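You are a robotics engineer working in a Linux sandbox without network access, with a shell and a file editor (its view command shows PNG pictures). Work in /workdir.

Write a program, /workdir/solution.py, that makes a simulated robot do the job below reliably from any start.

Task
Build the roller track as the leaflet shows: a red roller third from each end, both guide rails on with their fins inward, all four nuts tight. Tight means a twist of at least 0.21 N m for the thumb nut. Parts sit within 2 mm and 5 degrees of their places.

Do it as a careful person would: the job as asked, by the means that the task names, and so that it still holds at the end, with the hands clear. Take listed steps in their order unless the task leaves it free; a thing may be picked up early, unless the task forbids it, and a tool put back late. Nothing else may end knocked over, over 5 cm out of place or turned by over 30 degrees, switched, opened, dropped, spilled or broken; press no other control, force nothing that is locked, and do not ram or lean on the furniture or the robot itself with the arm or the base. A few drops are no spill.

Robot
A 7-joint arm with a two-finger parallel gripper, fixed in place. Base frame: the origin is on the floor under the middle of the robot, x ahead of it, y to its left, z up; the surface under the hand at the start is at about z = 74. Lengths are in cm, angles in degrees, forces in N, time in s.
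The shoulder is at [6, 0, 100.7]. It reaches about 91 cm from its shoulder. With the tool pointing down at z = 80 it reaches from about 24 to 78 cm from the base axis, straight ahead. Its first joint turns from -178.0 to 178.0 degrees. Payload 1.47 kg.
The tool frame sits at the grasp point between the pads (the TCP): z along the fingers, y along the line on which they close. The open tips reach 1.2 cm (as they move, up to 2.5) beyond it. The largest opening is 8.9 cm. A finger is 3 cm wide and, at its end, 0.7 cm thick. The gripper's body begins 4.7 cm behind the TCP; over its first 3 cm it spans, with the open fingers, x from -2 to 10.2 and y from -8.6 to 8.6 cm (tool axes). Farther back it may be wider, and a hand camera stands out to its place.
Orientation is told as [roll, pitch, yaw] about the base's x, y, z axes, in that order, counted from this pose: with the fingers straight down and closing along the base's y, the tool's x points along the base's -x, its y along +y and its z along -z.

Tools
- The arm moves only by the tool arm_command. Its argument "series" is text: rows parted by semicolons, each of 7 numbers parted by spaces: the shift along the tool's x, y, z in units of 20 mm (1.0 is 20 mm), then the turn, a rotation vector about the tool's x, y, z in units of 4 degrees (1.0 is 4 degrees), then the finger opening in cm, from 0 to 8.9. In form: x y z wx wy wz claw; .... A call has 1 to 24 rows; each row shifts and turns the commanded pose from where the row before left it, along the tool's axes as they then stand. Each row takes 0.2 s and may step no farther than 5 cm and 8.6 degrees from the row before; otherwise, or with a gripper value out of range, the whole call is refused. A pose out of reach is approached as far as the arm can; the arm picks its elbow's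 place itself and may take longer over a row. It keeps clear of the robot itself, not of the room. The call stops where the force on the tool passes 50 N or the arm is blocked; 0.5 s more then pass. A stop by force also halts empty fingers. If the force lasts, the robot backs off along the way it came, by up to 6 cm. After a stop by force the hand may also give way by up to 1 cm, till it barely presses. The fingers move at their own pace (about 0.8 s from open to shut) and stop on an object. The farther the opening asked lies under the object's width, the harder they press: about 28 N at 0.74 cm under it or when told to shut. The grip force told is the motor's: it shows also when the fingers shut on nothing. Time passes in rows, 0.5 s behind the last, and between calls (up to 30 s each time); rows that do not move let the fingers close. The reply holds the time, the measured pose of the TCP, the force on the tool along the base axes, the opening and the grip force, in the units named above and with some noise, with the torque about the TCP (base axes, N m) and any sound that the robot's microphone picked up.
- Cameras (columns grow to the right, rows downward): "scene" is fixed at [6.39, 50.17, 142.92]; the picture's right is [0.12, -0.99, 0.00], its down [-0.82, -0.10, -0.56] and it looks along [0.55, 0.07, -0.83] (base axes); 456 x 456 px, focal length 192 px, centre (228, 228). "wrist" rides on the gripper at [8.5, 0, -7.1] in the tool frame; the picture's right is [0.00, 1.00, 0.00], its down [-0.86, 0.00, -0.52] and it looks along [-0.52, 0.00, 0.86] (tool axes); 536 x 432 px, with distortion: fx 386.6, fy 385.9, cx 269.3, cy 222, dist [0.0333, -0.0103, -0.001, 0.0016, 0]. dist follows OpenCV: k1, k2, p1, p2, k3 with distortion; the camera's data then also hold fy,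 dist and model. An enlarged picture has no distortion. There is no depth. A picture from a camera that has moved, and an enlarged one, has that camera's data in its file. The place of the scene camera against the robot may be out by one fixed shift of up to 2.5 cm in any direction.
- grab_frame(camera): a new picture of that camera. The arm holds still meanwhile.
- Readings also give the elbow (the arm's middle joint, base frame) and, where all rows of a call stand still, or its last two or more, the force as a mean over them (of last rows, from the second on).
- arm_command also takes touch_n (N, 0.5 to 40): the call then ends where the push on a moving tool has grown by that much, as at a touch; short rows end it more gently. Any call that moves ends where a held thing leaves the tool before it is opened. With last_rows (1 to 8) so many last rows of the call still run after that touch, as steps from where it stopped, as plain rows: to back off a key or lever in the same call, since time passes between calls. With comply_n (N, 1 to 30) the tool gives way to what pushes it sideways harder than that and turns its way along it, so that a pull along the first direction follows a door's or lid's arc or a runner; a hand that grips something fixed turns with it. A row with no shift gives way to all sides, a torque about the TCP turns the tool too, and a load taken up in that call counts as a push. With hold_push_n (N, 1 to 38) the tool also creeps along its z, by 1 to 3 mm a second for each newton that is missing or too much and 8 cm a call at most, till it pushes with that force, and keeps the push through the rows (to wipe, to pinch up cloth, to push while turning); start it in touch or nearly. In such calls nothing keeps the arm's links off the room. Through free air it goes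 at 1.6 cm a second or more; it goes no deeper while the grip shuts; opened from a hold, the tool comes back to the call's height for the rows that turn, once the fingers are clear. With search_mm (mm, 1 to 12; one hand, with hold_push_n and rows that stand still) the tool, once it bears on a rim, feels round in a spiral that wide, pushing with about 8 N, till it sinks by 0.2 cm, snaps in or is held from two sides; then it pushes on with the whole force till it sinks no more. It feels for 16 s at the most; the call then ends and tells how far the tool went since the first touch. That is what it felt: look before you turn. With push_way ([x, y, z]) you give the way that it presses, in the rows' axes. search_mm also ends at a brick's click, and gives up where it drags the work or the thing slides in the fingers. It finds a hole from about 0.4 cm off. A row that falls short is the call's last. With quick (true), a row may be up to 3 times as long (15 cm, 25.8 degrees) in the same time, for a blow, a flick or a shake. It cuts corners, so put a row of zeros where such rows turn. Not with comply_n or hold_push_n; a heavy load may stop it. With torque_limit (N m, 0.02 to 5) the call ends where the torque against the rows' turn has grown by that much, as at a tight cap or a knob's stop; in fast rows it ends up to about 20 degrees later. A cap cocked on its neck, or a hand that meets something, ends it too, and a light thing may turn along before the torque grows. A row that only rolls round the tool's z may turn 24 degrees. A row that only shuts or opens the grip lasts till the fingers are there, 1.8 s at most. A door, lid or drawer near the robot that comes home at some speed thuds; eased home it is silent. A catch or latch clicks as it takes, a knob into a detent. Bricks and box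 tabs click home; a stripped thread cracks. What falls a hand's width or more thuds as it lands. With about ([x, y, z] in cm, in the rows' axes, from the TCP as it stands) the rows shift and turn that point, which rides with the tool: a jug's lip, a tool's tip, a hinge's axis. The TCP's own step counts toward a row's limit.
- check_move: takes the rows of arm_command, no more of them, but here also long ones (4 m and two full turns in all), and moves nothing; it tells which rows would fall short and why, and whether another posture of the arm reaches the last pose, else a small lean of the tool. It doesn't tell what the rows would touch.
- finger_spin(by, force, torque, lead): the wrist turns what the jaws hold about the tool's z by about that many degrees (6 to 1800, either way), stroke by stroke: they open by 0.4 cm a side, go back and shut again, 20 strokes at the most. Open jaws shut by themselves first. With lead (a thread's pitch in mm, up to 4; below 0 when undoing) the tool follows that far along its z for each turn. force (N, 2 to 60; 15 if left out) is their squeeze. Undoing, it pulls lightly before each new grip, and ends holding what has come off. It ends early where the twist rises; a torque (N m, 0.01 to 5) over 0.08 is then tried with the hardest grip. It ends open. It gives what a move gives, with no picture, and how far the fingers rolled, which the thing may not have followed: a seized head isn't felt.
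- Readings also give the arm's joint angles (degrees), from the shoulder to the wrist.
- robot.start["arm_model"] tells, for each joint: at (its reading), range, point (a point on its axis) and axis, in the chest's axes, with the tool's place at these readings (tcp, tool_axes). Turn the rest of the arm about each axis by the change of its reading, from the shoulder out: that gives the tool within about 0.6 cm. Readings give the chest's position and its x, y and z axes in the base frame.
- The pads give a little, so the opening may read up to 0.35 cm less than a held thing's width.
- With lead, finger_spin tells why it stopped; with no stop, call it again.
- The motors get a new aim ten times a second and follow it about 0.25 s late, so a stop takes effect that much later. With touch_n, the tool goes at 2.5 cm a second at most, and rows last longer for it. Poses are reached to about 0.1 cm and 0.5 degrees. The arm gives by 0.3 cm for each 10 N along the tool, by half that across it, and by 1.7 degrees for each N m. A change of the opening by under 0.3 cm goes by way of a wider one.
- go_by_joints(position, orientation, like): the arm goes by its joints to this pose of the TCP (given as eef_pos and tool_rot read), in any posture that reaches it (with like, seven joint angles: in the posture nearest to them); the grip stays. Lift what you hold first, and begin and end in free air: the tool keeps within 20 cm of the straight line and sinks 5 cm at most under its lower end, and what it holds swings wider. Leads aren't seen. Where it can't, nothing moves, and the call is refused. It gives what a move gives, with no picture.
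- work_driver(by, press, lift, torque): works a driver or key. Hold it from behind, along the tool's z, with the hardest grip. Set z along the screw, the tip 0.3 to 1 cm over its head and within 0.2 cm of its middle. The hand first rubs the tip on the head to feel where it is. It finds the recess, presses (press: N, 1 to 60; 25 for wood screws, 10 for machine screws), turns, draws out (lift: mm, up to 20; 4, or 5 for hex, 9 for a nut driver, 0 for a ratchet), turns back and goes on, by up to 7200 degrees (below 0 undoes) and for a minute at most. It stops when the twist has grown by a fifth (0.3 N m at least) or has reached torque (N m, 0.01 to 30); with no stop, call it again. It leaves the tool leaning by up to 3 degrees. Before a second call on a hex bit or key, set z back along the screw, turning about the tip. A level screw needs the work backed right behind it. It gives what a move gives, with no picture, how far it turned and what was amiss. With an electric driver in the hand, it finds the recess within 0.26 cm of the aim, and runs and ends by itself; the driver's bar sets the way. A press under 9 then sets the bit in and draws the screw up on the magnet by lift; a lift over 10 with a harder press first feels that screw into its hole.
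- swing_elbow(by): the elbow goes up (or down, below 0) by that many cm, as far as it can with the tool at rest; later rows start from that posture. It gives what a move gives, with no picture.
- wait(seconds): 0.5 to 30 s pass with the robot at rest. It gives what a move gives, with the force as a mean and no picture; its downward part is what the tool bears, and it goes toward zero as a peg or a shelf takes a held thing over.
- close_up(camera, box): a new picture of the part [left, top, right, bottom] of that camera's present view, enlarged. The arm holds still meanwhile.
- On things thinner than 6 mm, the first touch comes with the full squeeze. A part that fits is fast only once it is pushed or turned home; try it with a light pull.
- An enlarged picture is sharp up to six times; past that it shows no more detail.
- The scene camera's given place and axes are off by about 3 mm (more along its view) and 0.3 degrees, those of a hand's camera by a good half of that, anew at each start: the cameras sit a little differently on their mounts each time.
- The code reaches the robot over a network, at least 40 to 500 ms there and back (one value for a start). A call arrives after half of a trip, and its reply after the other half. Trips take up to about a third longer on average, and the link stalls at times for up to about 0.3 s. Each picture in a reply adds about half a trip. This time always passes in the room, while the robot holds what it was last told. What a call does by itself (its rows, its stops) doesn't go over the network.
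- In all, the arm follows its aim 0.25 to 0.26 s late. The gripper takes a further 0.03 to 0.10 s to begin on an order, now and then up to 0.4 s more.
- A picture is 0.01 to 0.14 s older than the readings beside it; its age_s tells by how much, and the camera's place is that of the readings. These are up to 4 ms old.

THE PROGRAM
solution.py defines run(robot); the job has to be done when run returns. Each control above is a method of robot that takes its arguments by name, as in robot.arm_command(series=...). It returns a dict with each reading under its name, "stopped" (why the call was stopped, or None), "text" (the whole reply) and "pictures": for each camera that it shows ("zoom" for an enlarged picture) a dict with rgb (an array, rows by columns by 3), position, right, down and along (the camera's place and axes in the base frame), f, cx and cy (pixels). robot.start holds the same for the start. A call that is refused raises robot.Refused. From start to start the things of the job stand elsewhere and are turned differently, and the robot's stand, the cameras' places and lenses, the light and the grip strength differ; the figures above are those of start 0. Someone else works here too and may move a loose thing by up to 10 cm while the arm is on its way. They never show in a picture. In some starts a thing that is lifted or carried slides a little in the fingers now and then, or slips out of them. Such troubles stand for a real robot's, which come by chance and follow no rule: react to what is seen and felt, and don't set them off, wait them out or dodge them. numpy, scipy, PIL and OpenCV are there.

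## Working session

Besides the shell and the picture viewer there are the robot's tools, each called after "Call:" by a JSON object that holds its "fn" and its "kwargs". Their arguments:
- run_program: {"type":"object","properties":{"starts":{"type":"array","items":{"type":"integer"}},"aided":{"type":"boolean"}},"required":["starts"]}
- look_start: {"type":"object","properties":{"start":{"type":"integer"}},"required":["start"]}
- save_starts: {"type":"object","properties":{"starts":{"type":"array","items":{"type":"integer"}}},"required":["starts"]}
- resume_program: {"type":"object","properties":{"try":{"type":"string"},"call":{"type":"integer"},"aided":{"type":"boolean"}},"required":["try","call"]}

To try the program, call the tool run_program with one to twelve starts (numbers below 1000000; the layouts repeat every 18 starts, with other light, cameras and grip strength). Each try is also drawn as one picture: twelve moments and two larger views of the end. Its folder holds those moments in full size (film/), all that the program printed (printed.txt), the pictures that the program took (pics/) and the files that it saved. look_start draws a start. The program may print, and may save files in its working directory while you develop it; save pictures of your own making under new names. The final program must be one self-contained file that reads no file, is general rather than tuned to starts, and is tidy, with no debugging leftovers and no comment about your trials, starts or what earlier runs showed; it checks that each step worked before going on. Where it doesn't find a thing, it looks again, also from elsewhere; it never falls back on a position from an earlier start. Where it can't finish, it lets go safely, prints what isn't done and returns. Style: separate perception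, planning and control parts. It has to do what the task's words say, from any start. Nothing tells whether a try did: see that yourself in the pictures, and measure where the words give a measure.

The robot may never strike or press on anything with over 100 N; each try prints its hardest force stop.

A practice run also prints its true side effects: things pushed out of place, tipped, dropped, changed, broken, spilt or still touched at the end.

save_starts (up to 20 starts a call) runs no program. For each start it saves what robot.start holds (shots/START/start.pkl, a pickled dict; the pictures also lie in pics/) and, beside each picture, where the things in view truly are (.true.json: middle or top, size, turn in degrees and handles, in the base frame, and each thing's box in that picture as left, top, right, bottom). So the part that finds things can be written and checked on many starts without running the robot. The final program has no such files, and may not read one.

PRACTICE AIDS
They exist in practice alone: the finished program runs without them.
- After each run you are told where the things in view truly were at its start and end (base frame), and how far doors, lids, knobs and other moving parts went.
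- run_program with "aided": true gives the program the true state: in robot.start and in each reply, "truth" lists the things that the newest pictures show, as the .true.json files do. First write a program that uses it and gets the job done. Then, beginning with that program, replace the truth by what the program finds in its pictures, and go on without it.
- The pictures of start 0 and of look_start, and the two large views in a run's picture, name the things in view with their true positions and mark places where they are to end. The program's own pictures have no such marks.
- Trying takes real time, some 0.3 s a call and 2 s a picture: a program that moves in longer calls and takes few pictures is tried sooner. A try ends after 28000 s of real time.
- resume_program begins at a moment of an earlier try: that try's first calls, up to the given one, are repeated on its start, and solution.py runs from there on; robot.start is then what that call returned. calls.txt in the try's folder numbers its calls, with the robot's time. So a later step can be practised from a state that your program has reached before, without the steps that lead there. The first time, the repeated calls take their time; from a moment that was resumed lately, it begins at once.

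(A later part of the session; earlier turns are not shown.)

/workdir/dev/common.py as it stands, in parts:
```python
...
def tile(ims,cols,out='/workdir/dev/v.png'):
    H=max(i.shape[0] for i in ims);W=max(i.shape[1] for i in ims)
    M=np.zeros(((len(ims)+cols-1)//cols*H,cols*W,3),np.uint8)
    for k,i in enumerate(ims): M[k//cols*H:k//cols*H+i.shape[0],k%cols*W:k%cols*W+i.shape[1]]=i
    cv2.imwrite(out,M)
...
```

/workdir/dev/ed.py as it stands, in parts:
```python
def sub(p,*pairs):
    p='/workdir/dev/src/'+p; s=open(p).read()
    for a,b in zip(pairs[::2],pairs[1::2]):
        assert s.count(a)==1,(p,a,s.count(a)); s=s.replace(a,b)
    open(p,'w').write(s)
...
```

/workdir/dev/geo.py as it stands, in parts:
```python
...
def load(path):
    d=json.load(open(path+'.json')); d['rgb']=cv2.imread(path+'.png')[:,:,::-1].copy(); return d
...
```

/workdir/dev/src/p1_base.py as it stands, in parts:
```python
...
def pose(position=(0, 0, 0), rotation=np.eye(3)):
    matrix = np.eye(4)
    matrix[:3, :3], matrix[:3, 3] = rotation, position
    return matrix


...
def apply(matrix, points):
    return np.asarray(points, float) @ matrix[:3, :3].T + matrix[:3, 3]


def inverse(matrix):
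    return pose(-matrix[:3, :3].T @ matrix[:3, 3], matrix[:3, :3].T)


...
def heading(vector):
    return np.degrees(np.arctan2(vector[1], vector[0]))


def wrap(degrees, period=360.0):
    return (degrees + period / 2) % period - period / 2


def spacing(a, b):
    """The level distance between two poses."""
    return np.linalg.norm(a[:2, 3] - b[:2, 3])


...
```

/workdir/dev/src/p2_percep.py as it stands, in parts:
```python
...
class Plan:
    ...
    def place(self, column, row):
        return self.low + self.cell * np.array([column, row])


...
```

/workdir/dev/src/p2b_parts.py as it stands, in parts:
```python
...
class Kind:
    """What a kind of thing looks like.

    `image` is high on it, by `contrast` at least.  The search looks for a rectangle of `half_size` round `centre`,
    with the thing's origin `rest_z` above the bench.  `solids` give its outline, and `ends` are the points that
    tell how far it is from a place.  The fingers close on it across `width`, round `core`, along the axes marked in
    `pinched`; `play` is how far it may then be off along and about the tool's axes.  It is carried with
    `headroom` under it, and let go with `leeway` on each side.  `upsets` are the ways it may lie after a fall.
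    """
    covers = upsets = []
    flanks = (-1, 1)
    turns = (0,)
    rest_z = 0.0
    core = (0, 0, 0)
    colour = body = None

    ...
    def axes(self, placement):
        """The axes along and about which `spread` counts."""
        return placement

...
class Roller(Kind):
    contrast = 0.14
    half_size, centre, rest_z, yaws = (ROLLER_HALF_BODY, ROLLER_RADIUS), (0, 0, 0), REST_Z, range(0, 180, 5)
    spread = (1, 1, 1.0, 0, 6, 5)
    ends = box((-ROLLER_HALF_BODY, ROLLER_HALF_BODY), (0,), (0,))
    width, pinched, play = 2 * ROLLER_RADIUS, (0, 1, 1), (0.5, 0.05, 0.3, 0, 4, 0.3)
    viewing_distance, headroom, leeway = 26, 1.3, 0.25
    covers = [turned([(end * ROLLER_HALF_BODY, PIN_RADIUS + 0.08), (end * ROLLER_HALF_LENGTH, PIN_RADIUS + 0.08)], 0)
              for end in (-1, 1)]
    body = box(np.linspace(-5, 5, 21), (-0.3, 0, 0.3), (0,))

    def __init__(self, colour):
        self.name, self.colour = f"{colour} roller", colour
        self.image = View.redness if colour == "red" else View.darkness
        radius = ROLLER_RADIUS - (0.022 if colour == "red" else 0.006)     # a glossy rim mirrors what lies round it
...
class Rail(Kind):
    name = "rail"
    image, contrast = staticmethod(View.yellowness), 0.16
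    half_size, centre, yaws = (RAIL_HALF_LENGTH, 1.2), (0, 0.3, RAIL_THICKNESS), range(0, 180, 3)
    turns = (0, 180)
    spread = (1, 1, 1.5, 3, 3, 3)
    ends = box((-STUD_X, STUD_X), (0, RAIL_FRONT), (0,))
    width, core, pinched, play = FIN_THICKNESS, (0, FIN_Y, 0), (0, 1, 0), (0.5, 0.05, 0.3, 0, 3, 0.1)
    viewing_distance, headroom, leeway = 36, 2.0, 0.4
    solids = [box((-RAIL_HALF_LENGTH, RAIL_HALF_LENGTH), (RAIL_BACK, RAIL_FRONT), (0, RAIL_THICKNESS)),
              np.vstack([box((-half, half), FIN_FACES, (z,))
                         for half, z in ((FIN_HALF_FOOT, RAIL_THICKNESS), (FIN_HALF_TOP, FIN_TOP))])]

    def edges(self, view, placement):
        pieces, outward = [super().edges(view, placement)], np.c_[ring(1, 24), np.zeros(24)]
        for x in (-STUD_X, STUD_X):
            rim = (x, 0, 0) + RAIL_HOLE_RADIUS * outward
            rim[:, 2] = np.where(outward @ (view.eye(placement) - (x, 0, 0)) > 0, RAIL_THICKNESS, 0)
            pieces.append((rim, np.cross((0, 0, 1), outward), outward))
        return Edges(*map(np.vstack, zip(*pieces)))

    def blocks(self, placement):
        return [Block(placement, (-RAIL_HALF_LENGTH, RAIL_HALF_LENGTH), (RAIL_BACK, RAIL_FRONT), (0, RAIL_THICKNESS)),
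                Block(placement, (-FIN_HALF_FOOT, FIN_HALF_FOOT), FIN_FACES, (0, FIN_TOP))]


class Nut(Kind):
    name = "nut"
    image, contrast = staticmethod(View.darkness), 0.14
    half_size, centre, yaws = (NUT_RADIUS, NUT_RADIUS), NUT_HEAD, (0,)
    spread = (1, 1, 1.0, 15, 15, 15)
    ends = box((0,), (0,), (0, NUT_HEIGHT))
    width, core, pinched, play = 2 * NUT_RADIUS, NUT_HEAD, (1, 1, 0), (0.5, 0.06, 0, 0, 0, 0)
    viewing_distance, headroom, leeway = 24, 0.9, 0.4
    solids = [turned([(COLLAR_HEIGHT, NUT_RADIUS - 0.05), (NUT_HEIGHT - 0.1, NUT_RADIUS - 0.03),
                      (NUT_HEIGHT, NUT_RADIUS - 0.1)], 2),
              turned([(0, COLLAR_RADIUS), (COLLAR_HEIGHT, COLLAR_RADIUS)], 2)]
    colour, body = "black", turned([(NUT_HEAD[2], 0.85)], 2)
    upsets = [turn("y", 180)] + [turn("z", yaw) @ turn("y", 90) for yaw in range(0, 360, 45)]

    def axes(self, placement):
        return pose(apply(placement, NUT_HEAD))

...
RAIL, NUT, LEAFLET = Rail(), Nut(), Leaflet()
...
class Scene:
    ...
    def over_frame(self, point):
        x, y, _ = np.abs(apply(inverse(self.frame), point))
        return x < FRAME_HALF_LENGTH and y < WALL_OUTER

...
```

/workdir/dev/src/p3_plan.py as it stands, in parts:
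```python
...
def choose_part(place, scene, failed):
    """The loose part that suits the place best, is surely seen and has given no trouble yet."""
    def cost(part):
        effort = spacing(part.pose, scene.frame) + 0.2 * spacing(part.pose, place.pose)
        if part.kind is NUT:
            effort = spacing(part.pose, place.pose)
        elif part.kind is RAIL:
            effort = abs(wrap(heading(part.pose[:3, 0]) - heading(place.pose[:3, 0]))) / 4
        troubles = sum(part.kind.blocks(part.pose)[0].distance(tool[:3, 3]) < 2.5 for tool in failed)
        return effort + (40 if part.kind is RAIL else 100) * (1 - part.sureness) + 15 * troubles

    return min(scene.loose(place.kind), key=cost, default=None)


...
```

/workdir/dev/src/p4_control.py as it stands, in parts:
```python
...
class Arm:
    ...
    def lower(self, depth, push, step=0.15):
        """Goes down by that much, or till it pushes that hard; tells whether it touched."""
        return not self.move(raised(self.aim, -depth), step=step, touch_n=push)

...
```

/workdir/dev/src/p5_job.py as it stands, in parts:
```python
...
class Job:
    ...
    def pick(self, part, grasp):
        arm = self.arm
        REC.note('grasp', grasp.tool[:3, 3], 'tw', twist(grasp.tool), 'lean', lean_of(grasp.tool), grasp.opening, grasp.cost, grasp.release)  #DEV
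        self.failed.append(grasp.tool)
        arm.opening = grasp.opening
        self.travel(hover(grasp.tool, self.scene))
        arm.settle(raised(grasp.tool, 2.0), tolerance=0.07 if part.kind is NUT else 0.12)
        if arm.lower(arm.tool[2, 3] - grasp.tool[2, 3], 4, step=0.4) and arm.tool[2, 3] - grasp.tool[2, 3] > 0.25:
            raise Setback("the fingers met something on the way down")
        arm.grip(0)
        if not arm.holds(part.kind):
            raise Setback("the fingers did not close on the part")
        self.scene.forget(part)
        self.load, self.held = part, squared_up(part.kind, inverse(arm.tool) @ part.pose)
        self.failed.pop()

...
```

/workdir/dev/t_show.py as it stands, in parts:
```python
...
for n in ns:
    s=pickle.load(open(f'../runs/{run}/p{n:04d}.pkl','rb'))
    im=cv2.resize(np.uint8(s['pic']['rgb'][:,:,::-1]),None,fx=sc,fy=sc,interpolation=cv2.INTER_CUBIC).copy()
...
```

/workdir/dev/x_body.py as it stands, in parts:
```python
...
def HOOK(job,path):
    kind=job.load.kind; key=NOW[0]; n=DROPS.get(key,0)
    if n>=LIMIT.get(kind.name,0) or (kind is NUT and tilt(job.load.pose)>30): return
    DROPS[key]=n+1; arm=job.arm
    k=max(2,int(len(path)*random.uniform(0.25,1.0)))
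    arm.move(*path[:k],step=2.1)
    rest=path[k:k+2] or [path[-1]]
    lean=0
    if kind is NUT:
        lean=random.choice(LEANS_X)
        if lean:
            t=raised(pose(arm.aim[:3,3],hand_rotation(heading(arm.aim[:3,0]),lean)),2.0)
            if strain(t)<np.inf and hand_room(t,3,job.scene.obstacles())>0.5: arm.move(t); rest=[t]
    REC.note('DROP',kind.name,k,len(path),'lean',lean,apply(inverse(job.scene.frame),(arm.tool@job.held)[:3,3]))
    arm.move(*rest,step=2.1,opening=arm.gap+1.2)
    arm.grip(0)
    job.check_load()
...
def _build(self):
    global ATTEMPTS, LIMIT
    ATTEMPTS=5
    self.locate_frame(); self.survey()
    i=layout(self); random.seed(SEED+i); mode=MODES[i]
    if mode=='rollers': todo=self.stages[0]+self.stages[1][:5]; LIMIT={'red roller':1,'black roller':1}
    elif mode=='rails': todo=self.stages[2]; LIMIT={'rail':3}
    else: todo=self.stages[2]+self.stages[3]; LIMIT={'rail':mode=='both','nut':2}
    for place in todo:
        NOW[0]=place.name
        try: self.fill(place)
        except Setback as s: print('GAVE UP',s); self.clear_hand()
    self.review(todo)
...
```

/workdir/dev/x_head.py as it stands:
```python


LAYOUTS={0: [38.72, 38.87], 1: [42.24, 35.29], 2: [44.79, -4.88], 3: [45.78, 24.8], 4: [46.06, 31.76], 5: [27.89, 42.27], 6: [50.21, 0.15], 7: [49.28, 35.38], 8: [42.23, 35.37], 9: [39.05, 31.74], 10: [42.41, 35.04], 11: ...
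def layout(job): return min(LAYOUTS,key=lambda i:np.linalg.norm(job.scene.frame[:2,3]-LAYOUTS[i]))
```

```bash
cd /workdir/dev; cat > t2.py <<'E'
exec(open('ed.py').read())
sub('p3_plan.py','''        effort = spacing(part.pose, scene.frame) + 0.2 * spacing(part.pose, place.pose)
        if part.kind is NUT:
            effort = spacing(part.pose, place.pose)
        elif part.kind is RAIL:
            effort = abs(wrap(heading(part.pose[:3, 0]) - heading(place.pose[:3, 0]))) / 4
''','''        if part.kind is NUT:
            effort = spacing(part.pose, place.pose)
        elif part.kind is RAIL:
            effort = abs(wrap(heading(part.pose[:3, 0]) - heading(place.pose[:3, 0]))) / 4
        else:
            ends = apply(inverse(scene.frame), [part.pose[:3, 3], place.pose[:3, 3]])[:, 0]
            effort = spacing(part.pose, scene.frame) + 30 * (ends.prod() < 0)
        effort -= 100 * scene.over_frame(part.pose[:3, 3])
''','''    """The loose part that suits the place best, is surely seen and has given no trouble yet."""''',
'''    """A part that lies on the work, or else one that suits the place, is surely seen and has given no trouble."""''')
sub('p2b_parts.py','''viewing_distance, headroom, leeway = 26, 1.3, 0.25''','''viewing_distance, shortfall, headroom, leeway = 26, 0.45, 1.3, 0.25''',
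'''viewing_distance, headroom, leeway = 36, 2.0, 0.4''','''viewing_distance, shortfall, headroom, leeway = 36, 0.5, 2.0, 0.4''',
'''viewing_distance, headroom, leeway = 24, 0.9, 0.4''','''viewing_distance, shortfall, headroom, leeway = 24, 0.25, 0.9, 0.4''',
'''    `pinched`; `play` is how far it may then be off along and about the tool's axes.  It is carried with
    `headroom` under it, and let go with `leeway` on each side.  `upsets` are the ways it may lie after a fall.''',
'''    `pinched`, even if they stop `shortfall` too high; `play` is how far it may then be off along and about the
    tool's axes.  It is carried with `headroom` under it, and let go with `leeway` on each side.  `upsets` are the
    ways it may lie after a fall.''')
sub('p5_job.py','''        if arm.lower(arm.tool[2, 3] - grasp.tool[2, 3], 4, step=0.4) and arm.tool[2, 3] - grasp.tool[2, 3] > 0.25:
''','''        touched = arm.lower(arm.tool[2, 3] - grasp.tool[2, 3], 4, step=0.4)
        if touched and arm.tool[2, 3] - grasp.tool[2, 3] > part.kind.shortfall:
''')
E
python3 t2.py; sed -i 's/mode=MODES\[i\]/mode=MODES.get(i,"rails")/; s/self.stages\[1\]\[:5\]/self.stages[1]/; s/random.uniform(0.25,1.0)/random.uniform(*SPAN)/' x_body.py
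cat > x_cfg.py <<'E'
SEED=2; SPAN=(0.45,1.0); LEANS_X=(0,45,55,55); MODES={2:'rollers',6:'rollers'}
E
cat x_head.py x_cfg.py x_body.py > x_drop.py; ./build.sh x_drop.py
```

```text
(no output)
```

Call:
{"fn": "run_program", "kwargs": {"starts": [2,6,7,12]}}

```text
start 2: the program ran to its end; ended at 1948 s after 650 calls; force stops 0; side effects: none; picture: runs/018_start2/film.png
truly, at the start (base frame, cm): roller middle [39.8, 27.8, 75.6], turned -89.0 degrees; roller middle [39.8, 24.5, 75.6], turned -89.0 degrees; brake roller middle [39.9, 14.6, 75.6], turned -89.0 degrees; roller middle [39.8, 21.2, 75.6], turned -89.0 degrees; roller middle [39.9, 17.9, 75.6], turned -89.0 degrees; roller middle [34.5, -30.2, 75.6], turned -92.0 degrees; roller middle [34.4, -33.4, 75.6], turned -92.0 degrees; brake roller middle [34.6, -26.9, 75.6], turned -92.0 degrees; roller middle [34.2, -36.7, 75.6], turned -92.0 degrees; roller middle [34.1, -40.1, 75.6], turned -92.0 degrees; guide rail middle [56.2, -4.5, 75.1], turned -83.0 degrees; guide rail middle [62.7, -5.0, 75.1], turned 90.0 degrees; thumb nut middle [55.4, 24.4, 74.7], turned 31.0 degrees; thumb nut middle [53.9, 19.1, 74.7], turned 100.0 degrees; thumb nut middle [44.8, -29.0, 74.7], turned -120.0 degrees; thumb nut middle [61.4, -44.3, 74.7], turned -136.0 degrees
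truly, at the end (base frame, cm): roller middle [44.9, 4.1, 76.8], turned -90.0 degrees; roller middle [44.8, -1.1, 76.8], turned -90.0 degrees; brake roller middle [44.8, 1.5, 76.8], turned 90.0 degrees; roller middle [44.8, 6.7, 76.8], turned -90.0 degrees; roller middle [44.8, -3.8, 76.8], turned -90.0 degrees; roller middle [44.8, -6.3, 76.8], turned -90.0 degrees; roller middle [44.9, -14.2, 76.8], turned 90.0 degrees; brake roller middle [44.9, -11.5, 76.8], turned -90.0 degrees; roller middle [44.9, -8.9, 76.8], turned -90.0 degrees; roller middle [44.7, 0.0, 77.9], turned -92.0 degrees; guide rail middle [56.2, -4.5, 75.1], turned -83.0 degrees; guide rail middle [62.7, -5.0, 75.1], turned 90.0 degrees; thumb nut middle [44.8, -29.0, 74.7], turned -120.0 degrees; thumb nut middle [61.4, -44.3, 74.7], turned -136.0 degrees; roller rest middle [34.4, -33.4, 74.9], turned -93.0 degrees; leaflet middle [79.5, 5.6, 87.3], turned -78.0 degrees
red roller in slot 3: the part slipped out of the fingers
red roller in slot 8: the part slipped out of the fingers
red roller in slot 8: the part slipped out of the fingers
black roller in slot 5: the part slipped out of the fingers
black roller in slot 6: the part slipped out of the fingers
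black roller in slot 4: the part slipped out of the fingers
black roller in slot 7: the part slipped out of the fingers
black roller in slot 2: the part slipped out of the fingers
black roller in slot 9: the part slipped out of the fingers
black roller in slot 1: the part slipped out of the fingers
black roller in slot 1: no loose black roller is to be seen
black roller in slot 1: no loose black roller is to be seen
black roller in slot 10: no loose black roller is to be seen
black roller in slot 10: no loose black roller is to be seen
black roller in slot 10: no loose black roller is to be seen
black roller in slot 10: no loose black roller is to be seen
black roller in slot 10: no loose black roller is to be seen
GAVE UP gave up on the black roller in slot 10
Not done: black roller in slot 10, near guide rail, far guide rail, near left nut, near right nut, far left nut, far right nut.

start 6: the program ran to its end; ended at 2207 s after 721 calls; force stops 0; side effects: none; picture: runs/018_start6/film.png
truly, at the start (base frame, cm): roller middle [39.9, 30.8, 75.6], turned -89.0 degrees; roller middle [40.0, 27.5, 75.6], turned -89.0 degrees; brake roller middle [40.1, 17.6, 75.6], turned -89.0 degrees; roller middle [40.0, 24.2, 75.6], turned -89.0 degrees; roller middle [40.1, 20.9, 75.6], turned -89.0 degrees; roller middle [45.2, -25.3, 75.6], turned -75.0 degrees; roller middle [46.0, -28.4, 75.6], turned -75.0 degrees; brake roller middle [44.3, -22.2, 75.6], turned -75.0 degrees; roller middle [46.8, -31.6, 75.6], turned -75.0 degrees; roller middle [47.7, -34.9, 75.6], turned -75.0 degrees; guide rail middle [61.2, 0.0, 75.1], turned -88.0 degrees; guide rail middle [70.2, 2.1, 75.1], turned 84.0 degrees; thumb nut middle [38.1, 36.0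, 74.7], turned -179.0 degrees; thumb nut middle [62.4, -22.7, 74.7], turned -141.0 degrees; thumb nut middle [67.2, -30.9, 74.7], turned 137.0 degrees; roller rest middle [40.0, 24.1, 74.9], turned -89.0 degrees
truly, at the end (base frame, cm): roller middle [49.9, 9.1, 76.8], turned -90.0 degrees; roller middle [49.8, 3.9, 76.8], turned -90.0 degrees; brake roller middle [49.9, 6.5, 76.8], turned -90.0 degrees; roller middle [49.3, 11.8, 76.6], turned -85.0 degrees; roller middle [49.8, 1.2, 76.8], turned 90.0 degrees; roller middle [49.8, -1.4, 76.8], turned 90.0 degrees; roller middle [48.6, 2.8, 77.8], turned 89.0 degrees; brake roller middle [49.9, -6.5, 76.8], turned 90.0 degrees; roller middle [49.9, -3.9, 76.8], turned -90.0 degrees; roller middle [49.8, -9.2, 76.8], turned -90.0 degrees; guide rail middle [61.2, 0.0, 75.1], turned -88.0 degrees; guide rail middle [70.2, 2.1, 75.1], turned 84.0 degrees; thumb nut middle [38.1, 36.0, 74.7], turned -179.0 degrees; thumb nut middle [62.4, -22.7, 74.7], turned -141.0 degrees; thumb nut middle [67.2, -30.9, 74.7], turned 137.0 degrees; roller rest middle [46.1, -28.6, 74.9], turned -76.0 degrees
red roller in slot 3: the part slipped out of the fingers
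red roller in slot 8: the part slipped out of the fingers
black roller in slot 5: the part slipped out of the fingers
black roller in slot 6: the part slipped out of the fingers
black roller in slot 4: the part slipped out of the fingers
black roller in slot 7: the part slipped out of the fingers
black roller in slot 7: the fingers met something on the way down
black roller in slot 2: the part slipped out of the fingers
black roller in slot 2: the part does not go home
black roller in slot 9: the part slipped out of the fingers
black roller in slot 1: the fingers met something on the way down
black roller in slot 1: the part slipped out of the fingers
black roller in slot 1: no loose black roller is to be seen
black roller in slot 1: no loose black roller is to be seen
black roller in slot 1: no loose black roller is to be seen
GAVE UP gave up on the black roller in slot 1
black roller in slot 10: no loose black roller is to be seen
black roller in slot 10: no loose black roller is to be seen
black roller in slot 10: no loose black roller is to be seen
black roller in slot 10: no loose black roller is to be seen
black roller in slot 10: no loose black roller is to be seen
GAVE UP gave up on the black roller in slot 10
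Not done: black roller in slot 4, black roller in slot 1, black roller in slot 10, near guide rail, far guide rail, near left nut, near right nut, far left nut, far right nut.

start 7: the program ran to its end; ended at 998 s after 304 calls; force stops 0; side effects: none; picture: runs/018_start7/film.png
truly, at the start (base frame, cm): roller middle [22.3, 54.3, 75.6], turned -56.0 degrees; roller middle [24.2, 51.6, 75.6], turned -56.0 degrees; brake roller middle [29.8, 43.4, 75.6], turned -56.0 degrees; roller middle [26.0, 48.8, 75.6], turned -56.0 degrees; roller middle [27.9, 46.1, 75.6], turned -56.0 degrees; roller middle [63.3, 15.3, 75.6], turned -45.0 degrees; roller middle [65.5, 13.0, 75.6], turned -45.0 degrees; brake roller middle [60.9, 17.6, 75.6], turned -45.0 degrees; roller middle [67.9, 10.7, 75.6], turned -45.0 degrees; roller middle [70.3, 8.3, 75.6], turned -45.0 degrees; guide rail middle [54.6, 43.9, 75.1], turned -46.0 degrees; guide rail middle [63.4, 43.9, 75.1], turned 131.0 degrees; thumb nut middle [38.4, 57.9, 74.7], turned -35.0 degrees; thumb nut middle [47.1, 67.1, 74.7], turned 119.0 degrees; thumb nut middle [72.3, 23.9, 74.7], turned -154.0 degrees; roller rest middle [26.1, 48.8, 74.9], turned -56.0 degrees
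truly, at the end (base frame, cm): roller middle [22.3, 54.3, 75.6], turned -56.0 degrees; roller middle [24.2, 51.6, 75.6], turned -56.0 degrees; brake roller middle [29.8, 43.4, 75.6], turned -56.0 degrees; roller middle [26.0, 48.8, 75.6], turned -56.0 degrees; roller middle [27.9, 46.1, 75.6], turned -56.0 degrees; roller middle [63.3, 15.3, 75.6], turned -45.0 degrees; roller middle [65.5, 13.0, 75.6], turned -45.0 degrees; brake roller middle [60.9, 17.6, 75.6], turned -45.0 degrees; roller middle [67.9, 10.7, 75.6], turned -45.0 degrees; roller middle [70.3, 8.3, 75.6], turned -45.0 degrees; guide rail middle [58.0, 43.5, 74.4], turned -41.0 degrees; guide rail middle [44.4, 30.2, 78.8], turned 135.0 degrees; thumb nut middle [38.4, 57.9, 74.7], turned -35.0 degrees; thumb nut middle [47.1, 67.1, 74.7], turned 119.0 degrees; thumb nut middle [72.3, 23.9, 74.7], turned -154.0 degrees; leaflet middle [83.2, 55.7, 87.3], turned -31.0 degrees
near guide rail: the part slipped out of the fingers
near guide rail: the part slipped out of the fingers
near guide rail: the fingers did not close on the part
near guide rail: the part slipped out of the fingers
far guide rail: the part slipped out of the fingers
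far guide rail: no loose rail is to be seen
far guide rail: no loose rail is to be seen
far guide rail: no loose rail is to be seen
far guide rail: no loose rail is to be seen
GAVE UP gave up on the far guide rail
Not done: red roller in slot 3, red roller in slot 8, black roller in slot 5, black roller in slot 6, black roller in slot 4, black roller in slot 7, black roller in slot 2, black roller in slot 9, black roller in slot 1, black roller in slot 10, far guide rail, near left nut, near right nut, far left nut, far right nut.

start 12: the program ran to its end; ended at 865 s after 235 calls; force stops 0; side effects: none; picture: runs/018_start12/film.png
truly, at the start (base frame, cm): roller middle [18.2, 50.6, 75.6], turned -34.0 degrees; roller middle [21.0, 48.8, 75.6], turned -34.0 degrees; brake roller middle [29.1, 43.2, 75.6], turned -34.0 degrees; roller middle [23.7, 46.9, 75.6], turned -34.0 degrees; roller middle [26.4, 45.1, 75.6], turned -34.0 degrees; roller middle [61.3, 14.0, 75.6], turned -54.0 degrees; roller middle [63.2, 11.4, 75.6], turned -54.0 degrees; brake roller middle [59.4, 16.7, 75.6], turned -54.0 degrees; roller middle [65.2, 8.7, 75.6], turned -54.0 degrees; roller middle [67.1, 5.9, 75.6], turned -54.0 degrees; guide rail middle [53.5, 38.8, 75.1], turned -42.0 degrees; guide rail middle [53.2, 50.4, 75.1], turned 134.0 degrees; thumb nut middle [37.2, 56.7, 74.7], turned -91.0 degrees; thumb nut middle [32.0, 65.3, 74.7], turned -123.0 degrees; thumb nut middle [72.5, 19.4, 74.7], turned 96.0 degrees; thumb nut middle [65.3, -6.0, 74.7], turned -2.0 degrees
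truly, at the end (base frame, cm): roller middle [18.2, 50.6, 75.6], turned -34.0 degrees; roller middle [21.0, 48.8, 75.6], turned -34.0 degrees; brake roller middle [29.1, 43.2, 75.6], turned -34.0 degrees; roller middle [23.7, 46.9, 75.6], turned -34.0 degrees; roller middle [26.4, 45.1, 75.6], turned -34.0 degrees; roller middle [61.3, 14.0, 75.6], turned -54.0 degrees; roller middle [63.2, 11.4, 75.6], turned -54.0 degrees; brake roller middle [59.4, 16.7, 75.6], turned -54.0 degrees; roller middle [65.2, 8.7, 75.6], turned -54.0 degrees; roller middle [67.1, 5.9, 75.6], turned -54.0 degrees; guide rail middle [40.9, 26.6, 78.8], turned 135.0 degrees; guide rail middle [53.6, 46.0, 74.4], turned 139.0 degrees; thumb nut middle [37.2, 56.7, 74.7], turned -91.0 degrees; thumb nut middle [32.0, 65.3, 74.7], turned -123.0 degrees; thumb nut middle [72.5, 19.4, 74.7], turned 96.0 degrees; leaflet middle [63.4, 66.5, 87.3], turned -44.0 degrees
near guide rail: the part slipped out of the fingers
near guide rail: the part slipped out of the fingers
near guide rail: the part slipped out of the fingers
far guide rail: no loose rail is to be seen
far guide rail: no loose rail is to be seen
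far guide rail: the hand did not get where it was sent
far guide rail: no loose rail is to be seen
far guide rail: no loose rail is to be seen
GAVE UP gave up on the far guide rail
Not done: red roller in slot 3, red roller in slot 8, black roller in slot 5, black roller in slot 6, black roller in slot 4, black roller in slot 7, black roller in slot 2, black roller in slot 9, black roller in slot 1, black roller in slot 10, far guide rail, near left nut, near right nut, far left nut, far right nut.
```

```bash
cd /workdir/dev; cat > lg.sh <<'E'
#!/bin/bash
grep -E "^#|grab_frame" /workdir/runs/$1/log.txt | awk '/grab_frame/{n=$1;next}{print n,$0}' | grep -vE "${2:-held|free|miss|check}" | sed 's/np.float64//g; s/# //' | cut -c1-${3:-170}
E
chmod +x lg.sh; ./lg.sh 018_start7 | head -70; echo; ./lg.sh 018_start12 | head -50
```

```text
16 frame [49.25, 35.215, 74.012] -45.039 [0.144, -0.09, 0.059, -0.076, 0.077, 0.175, -0.0, 0.065, 0.041, 0.087] 0.962
22 leaflet None [('rail', [54.7, 44.1, 74.0], 0.49), ('rail', [63.1, 43.8, 74.0], 0.85), ('red roller', [29.6, 43.4, 75.6], 1.0), ('black roller', [25.9, 48.8, 75.6], 1.0
22 ===== near guide rail 0
24 hint [63.074, 43.768, 74.012] 0.849 [([63.0, 43.7, 74.0], 0.99)]
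26 refit [63.02, 43.73, 74.176] tilt 1.199 dev 0.238
26 grasp [58.416, 50.342, 77.364] tw 87.086 lean 6.0 2.1 1.468 None
26 DROP rail 9 14 lean 0 [1.548, 2.259, 6.83]
26 SETBACK the part slipped out of the fingers
26 ===== near guide rail 1
37 hint [51.069, 35.486, 74.012] 0.891 [([54.7, 44.1, 74.0], 0.99)]
39 hint [54.695, 44.131, 74.012] 0.994 [([50.8, 35.2, 74.0], 0.77), ([54.0, 45.1, 75.5], 0.68)]
39 refit [54.198, 44.909, 75.929] tilt 1.455 dev 2.287
44 refit [54.554, 44.338, 74.946] tilt 0.466 dev 1.039
44 drag [55.005, 44.76, 77.898] [1.452, 1.375, 0.0]
50 hint [50.807, 35.248, 74.012] 0.767 [([50.9, 35.4, 74.7], 0.73), ([54.7, 44.1, 74.0], 0.99)]
52 refit [51.151, 35.324, 74.525] tilt 0.191 dev 0.519
57 refit [51.164, 35.285, 74.536] tilt 1.912 dev 0.527
57 grasp [57.639, 30.436, 77.739] tw -75.918 lean 1.912 1.9 0.356 None
57 DROP rail 4 7 lean 0 [0.746, -2.176, 5.593]
57 SETBACK the part slipped out of the fingers
57 ===== near guide rail 2
69 hint [45.373, 31.112, 74.012] 1.0 [([48.2, 32.1, 74.0], 0.89), ([55.9, 42.6, 74.5], 0.87)]
71 hint [48.234, 32.126, 74.012] 0.894 [([47.8, 32.5, 74.0], 0.89)]
73 refit [48.069, 32.388, 74.629] tilt 1.27 dev 0.708
78 refit [48.078, 32.367, 74.592] tilt 1.501 dev 0.609
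78 grasp [54.624, 27.628, 77.809] tw -73.923 lean 1.501 1.9 0.337 None
78 SETBACK the fingers did not close on the part
78 ===== near guide rail 3
89 hint [50.252, 34.539, 74.012] 0.887 [([49.8, 34.8, 74.0], 0.89), ([54.7, 44.1, 74.0], 0.99)]
91 refit [50.028, 34.683, 74.651] tilt 1.406 dev 0.716
96 refit [50.008, 34.672, 74.571] tilt 1.794 dev 0.606
96 grasp [56.561, 29.947, 77.802] tw -74.97 lean 1.794 1.9 0.347 None
96 DROP rail 3 6 lean 0 [0.618, -1.79, 5.541]
96 SETBACK the part slipped out of the fingers
96 ===== near guide rail 4
110 hint [45.382, 31.199, 74.012] 1.0 [([47.5, 32.3, 74.0], 0.89)]
112 hint [47.488, 32.26, 74.012] 0.894 [([47.4, 32.2, 74.0], 0.89)]
114 refit [47.354, 32.484, 74.635] tilt 0.902 dev 0.672
120 refit [47.367, 32.5, 74.676] tilt 0.415 dev 0.668
120 grasp [42.904, 39.235, 77.866] tw 84.772 lean 0.415 1.9 0.444 None
127 height -0.049 [[-14.427, -0.0, -0.024], [14.572, 1.519, -0.073]]
138 ===== far guide rail 0
140 hint [54.684, 44.075, 74.012] 0.988 [([54.6, 44.1, 74.0], 0.9)]
140 refit [54.735, 44.022, 74.165] tilt 4.285 dev 0.353
145 refit [54.701, 44.055, 74.202] tilt 2.544 dev 0.289
145 drag [55.101, 44.467, 76.962] [1.451, 1.376, 0.0]
151 hint [54.651, 44.041, 74.012] 0.899 [([54.7, 44.0, 74.2], 0.88)]
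151 refit [54.731, 44.028, 74.208] tilt 4.126 dev 0.328
151 drag [55.087, 44.467, 76.962] [1.45, 1.378, 0.0]
159 hint [56.087, 45.418, 74.012] 0.883 [([56.1, 45.4, 74.0], 0.99)]
161 refit [56.112, 45.48, 74.258] tilt 1.547 dev 0.253
161 grasp [60.854, 38.952, 77.212] tw -81.457 lean 0.0 1.3 1.185 None
161 DROP rail 4 5 lean 0 [-0.84, 8.856, 6.604]
161 SETBACK the part slipped out of the fingers
161 ===== far guide rail 1
174 hint [54.382, 40.324, 74.012] 1.0 []
178 hint [57.422, 43.03, 74.012] 0.787 []
194 hint [57.321, 42.832, 73.997] 0.814 []
198 hint [57.431, 42.863, 73.986] 0.808 []
204 hint [57.336, 42.886, 74.285] 0.833 []
204 SETBACK no loose rail is to be seen
204 ===== far guide rail 2
210 hint [57.441, 43.008, 74.012] 0.787 []
226 hint [57.315, 42.873, 74.115] 0.792 []
230 hint [57.402, 42.878, 74.072] 0.812 []
234 SETBACK no loose rail is to be seen
234 ===== far guide rail 3
240 hint [57.443, 43.019, 74.012] 0.787 []
256 hint [57.308, 42.84, 74.166] 0.787 []
260 hint [57.363, 42.863, 74.089] 0.821 []

19 frame [45.827, 31.63, 73.982] -44.956 [0.104, -0.05, 0.229, -0.013, 0.129, -0.184, -0.202, -0.224, 0.008, 0.027] 0.957
25 leaflet [56.866, 59.619, 73.982] [('black roller', [31.3, 17.9, 75.6], 0.61), ('rail', [53.8, 38.9, 74.0], 0.92), ('rail', [53.0, 50.1, 74.0], 0.93), ('red roller', [2
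25 ===== near guide rail 0
29 hint [53.049, 50.118, 73.982] 0.928 [([53.0, 50.1, 74.0], 1.0), ([53.7, 38.8, 74.0], 0.84)]
31 refit [53.01, 50.07, 74.211] tilt 1.909 dev 0.303
31 grasp [59.354, 45.098, 77.182] tw -86.126 lean 0.0 1.9 0.458 None
31 DROP rail 8 16 lean 0 [-4.656, 7.161, 6.826]
31 SETBACK the part slipped out of the fingers
31 ===== near guide rail 1
43 hint [53.696, 38.795, 73.982] 0.838 [([53.7, 38.9, 74.0], 1.0)]
45 refit [53.711, 38.92, 74.29] tilt 1.721 dev 0.415
50 refit [53.699, 38.917, 74.221] tilt 1.966 dev 0.358
50 grasp [59.423, 33.276, 77.662] tw -73.431 lean 16.097 1.8 5.183 None
50 DROP rail 34 41 lean 0 [1.265, -8.111, 5.646]
50 SETBACK the part slipped out of the fingers
50 ===== near guide rail 2
65 hint [40.934, 25.144, 73.982] 1.0 [([40.8, 25.0, 77.6], 0.85)]
67 refit [40.857, 25.029, 77.868] tilt 1.236 dev 4.075
72 refit [40.788, 25.009, 77.613] tilt 0.541 dev 3.633
72 grasp [41.146, 33.225, 81.257] tw 57.486 lean 18.541 2.4 4.142 None
72 DROP rail 10 13 lean 0 [0.633, -7.826, 8.933]
72 SETBACK the part slipped out of the fingers
72 ===== near guide rail 3
83 hint [40.673, 26.15, 73.982] 1.0 [([41.0, 27.7, 77.9], 0.79)]
85 hint [41.017, 27.729, 77.902] 0.792 [([39.8, 26.5, 77.9], 1.0)]
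87 hint [39.802, 26.475, 77.908] 1.0 [([39.8, 26.4, 77.9], 1.0)]
89 refit [39.891, 26.615, 78.333] tilt 9.097 dev 5.143
94 refit [39.806, 26.659, 77.594] tilt 0.92 dev 3.634
94 grasp [44.159, 33.463, 80.801] tw 24.335 lean 0.92 1.9 0.037 None
100 height 1.268 [[-14.492, -0.03, 1.24], [14.514, 1.346, 1.298]]
100 height 0.98 [[-14.51, -0.037, 0.876], [14.495, 1.339, 1.086]]
100 height -0.098 [[-14.519, -0.049, 0.051], [14.478, 1.48, -0.247]]
112 ===== far guide rail 0
114 hint [41.01, 24.784, 78.434] 0.833 []
136 SETBACK no loose rail is to be seen
136 ===== far guide rail 1
160 SETBACK no loose rail is to be seen
160 ===== far guide rail 2
180 SETBACK the hand did not get where it was sent
180 ===== far guide rail 3
205 SETBACK no loose rail is to be seen
205 ===== far guide rail 4
229 SETBACK no loose rail is to be seen
```

```bash
cd /workdir/dev; python3 - <<'E'
from common import *
ims=[]
for run,ns in (('018_start7',(39,174,178)),('018_start12',(41,43,114))):
    for n in ns:
        s=pickle.load(open(f'../runs/{run}/p{n:04d}.pkl','rb'))
        im=cv2.resize(np.uint8(s['pic']['rgb'][:,:,::-1]),None,fx=1.3,fy=1.3,interpolation=cv2.INTER_CUBIC).copy()
        cv2.putText(im,run+' '+str(n),(5,22),0,0.7,(0,0,255),2); ims.append(im)
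tile(ims,2)
E
grep -B4 -A3 "did not get where" ../runs/018_start12/log.txt | cut -c1-330; sed -n '/^44 grab/,/^50 grab/p' ../runs/018_start7/log.txt | cut -c1-250;  sed -n '/^145 grab/,/^159 grab/p' ../runs/018_start7/log.txt | cut -c1-250
```

```text
178 grab_frame {'camera': 'wrist'} 
179 arm_co 12  t 631.1 [58.77, 23.09, 113.12] [0.9, 30.3, -156.2] F [-0.1, -0.4, 0.5] T [-0.03, -0.03, 0.01] g 8.89 0.1 J [4, -4, 20, 106, 0, 48, 0]  {'mean force': [0.25, -0.72, 0.07]}
180 grab_frame {'camera': 'wrist'} 
181 arm_co 12  t 640.6 [62.95, -6.4, 113.1] [0.2, 30.7, 173.1] F [0.8, -1.1, -0.1] T [0.01, 0.02, 0.02] g 8.89 0.1 J [-10, -4, 4, 107, 0, 47, 1]  {'mean force': [-0.06, -0.12, -0.02]}
# SETBACK the hand did not get where it was sent
# ===== far guide rail 3
182 arm_co 16  t 644.5 [51.23, 36.83, 103.92] [-0.1, 22.0, -141.1] F [-0.5, 0.2, 0.4] T [0.0, -0.01, 0.01] g 8.89 0.1 J [14, 5, 26, 108, -3, 46, 2]  {'mean force': [0.02, 0.54, 0.19]}
183 grab_frame {'camera': 'wrist'} 
44 grab_frame {'camera': 'wrist'} 
# refit [54.554, 44.338, 74.946] tilt 0.466 dev 1.039
# drag [55.005, 44.76, 77.898] [1.452, 1.375, 0.0]
45 arm_co 7  t 132.2 [55.05, 44.69, 84.35] [0.0, 0.0, -46.9] F [-0.3, -0.3, 0.1] T [-0.01, 0.01, 0.03] g 0.0 20.6 J [34, 46, 12, 71, -10, 64, -86]  {'mean force': [-0.13, -0.27, -0.1]}
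46 arm_co 4  t 133.6 [54.94, 44.71, 79.67] [0.0, 0.0, -46.9] F [0.4, -0.2, -0.1] T [0.02, 0.01, -0.03] g 0.0 21.3 J [34, 50, 12, 73, -11, 58, -85]  
47 arm_co 13 {'touch_n': 3} t 136.8 [54.95, 44.73, 77.45] [0.0, 0.0, -46.9] F [0.5, -0.3, 0.8] T [0.01, -0.02, 0.0] g 0.0 20.3 J [34, 52, 12, 73, -11, 56, -85]  
48 arm_co 5  t 138.4 [55.0, 44.74, 84.5] [0.1, 0.1, -46.9] F [-0.5, 0.4, 0.3] T [0.04, -0.03, 0.0] g 0.0 20.7 J [34, 46, 13, 71, -10, 64, -86]  
49 arm_co 17  t 143.3 [51.23, 35.66, 100.24] [0.0, 21.8, -141.8] F [-0.4, -0.2, -0.7] T [-0.03, -0.01, -0.02] g 8.9 0.0 J [37, 4, 1, 114, 0, 40, 0]  {'mean force': [-0.3, -0.17, 0.09]}
50 grab_frame {'camera': 'wrist'} 
145 grab_frame {'camera': 'wrist'} 
# refit [54.701, 44.055, 74.202] tilt 2.544 dev 0.289
# drag [55.101, 44.467, 76.962] [1.451, 1.376, 0.0]
146 arm_co 6  t 392.8 [55.03, 44.38, 84.49] [-0.1, -0.4, -46.6] F [0.0, 1.1, 0.4] T [0.01, 0.02, 0.0] g 0.01 22.9 J [42, 45, 0, 72, 0, 63, -91]  {'mean force': [0.33, -0.04, 0.05]}
147 arm_co 4  t 394.2 [55.14, 44.4, 78.93] [-0.1, -0.4, -46.7] F [0.2, 0.6, -0.3] T [0.01, -0.03, -0.01] g 0.01 22.8 J [42, 49, 0, 74, 0, 57, -91]  
148 arm_co 13 {'touch_n': 3} t 396.4 [55.12, 44.36, 77.95] [-0.1, -0.4, -46.7] F [-0.2, -0.7, -0.1] T [-0.01, 0.01, -0.01] g 0.01 22.7 J [42, 50, 0, 74, -1, 56, -91] stopped in row 8: the force on the tool changed by as much as was asked; the command
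149 arm_co 5  t 398.0 [55.16, 44.38, 84.47] [0.0, -0.4, -46.6] F [-0.8, -0.1, -0.4] T [-0.01, 0.03, 0.0] g 0.01 22.5 J [42, 45, 1, 71, -1, 63, -91]  
150 arm_co 16  t 402.6 [54.78, 43.97, 100.2] [-0.5, 21.9, -138.0] F [0.4, 0.8, 0.2] T [0.01, 0.01, -0.01] g 8.88 0.0 J [53, 20, -13, 93, 7, 45, -4]  {'mean force': [-0.24, 0.1, 0.3]}
151 grab_frame {'camera': 'wrist'} 
# hint [54.651, 44.041, 74.012] 0.899 [([54.7, 44.0, 74.2], 0.88)]
# refit [54.731, 44.028, 74.208] tilt 4.126 dev 0.328
# drag [55.087, 44.467, 76.962] [1.45, 1.378, 0.0]
152 arm_co 16  t 411.8 [55.11, 44.43, 84.47] [0.0, 0.1, -46.5] F [-0.7, -0.9, 0.1] T [-0.02, 0.01, 0.0] g 0.01 20.8 J [41, 45, 2, 71, -2, 63, -90]  {'mean force': [0.18, 0.01, -0.03]}
153 arm_co 4  t 413.2 [54.96, 44.49, 78.89] [0.0, 0.1, -46.6] F [-0.3, 0.1, 0.1] T [-0.03, -0.01, 0.0] g 0.01 20.2 J [42, 49, 1, 74, 0, 57, -91]  
154 arm_co 2  t 414.2 [55.12, 44.41, 78.93] [0.0, 0.1, -46.6] F [0.2, -0.1, -0.2] T [-0.03, 0.02, 0.02] g 0.01 20.4 J [42, 49, 1, 74, 0, 57, -91]  
155 arm_co 13 {'touch_n': 3} t 417.8 [55.16, 44.47, 76.93] [0.0, 0.1, -46.6] F [0.2, -0.9, 0.3] T [0.03, -0.01, 0.01] g 0.01 21.0 J [42, 51, 1, 74, -1, 55, -91] stopped in row 13: the force on the tool changed by as much as was asked; the commanded p
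156 arm_co 9 {'hold_push_n': 6} t 420.2 [56.64, 45.92, 76.93] [0.2, 0.0, -46.6] F [-1.8, -1.2, 6.6] T [-0.09, 0.03, -0.01] g 0.01 21.1 J [42, 56, 1, 64, -1, 59, -91]  
157 arm_co 6  t 422.0 [56.6, 45.78, 84.08] [0.0, 0.1, -46.6] F [-0.1, 0.3, 0.1] T [0.0, -0.02, 0.02] g 0.01 21.0 J [41, 51, 2, 62, -1, 67, -91]  
158 arm_co 16  t 426.6 [56.19, 45.31, 99.87] [-0.4, 21.8, -137.5] F [0.0, 0.5, -0.1] T [0.01, -0.01, 0.02] g 8.89 0.1 J [54, 25, -15, 87, 10, 47, -6]  {'mean force': [-0.14, 0.03, 0.0]}
159 grab_frame {'camera': 'wrist'} 
```

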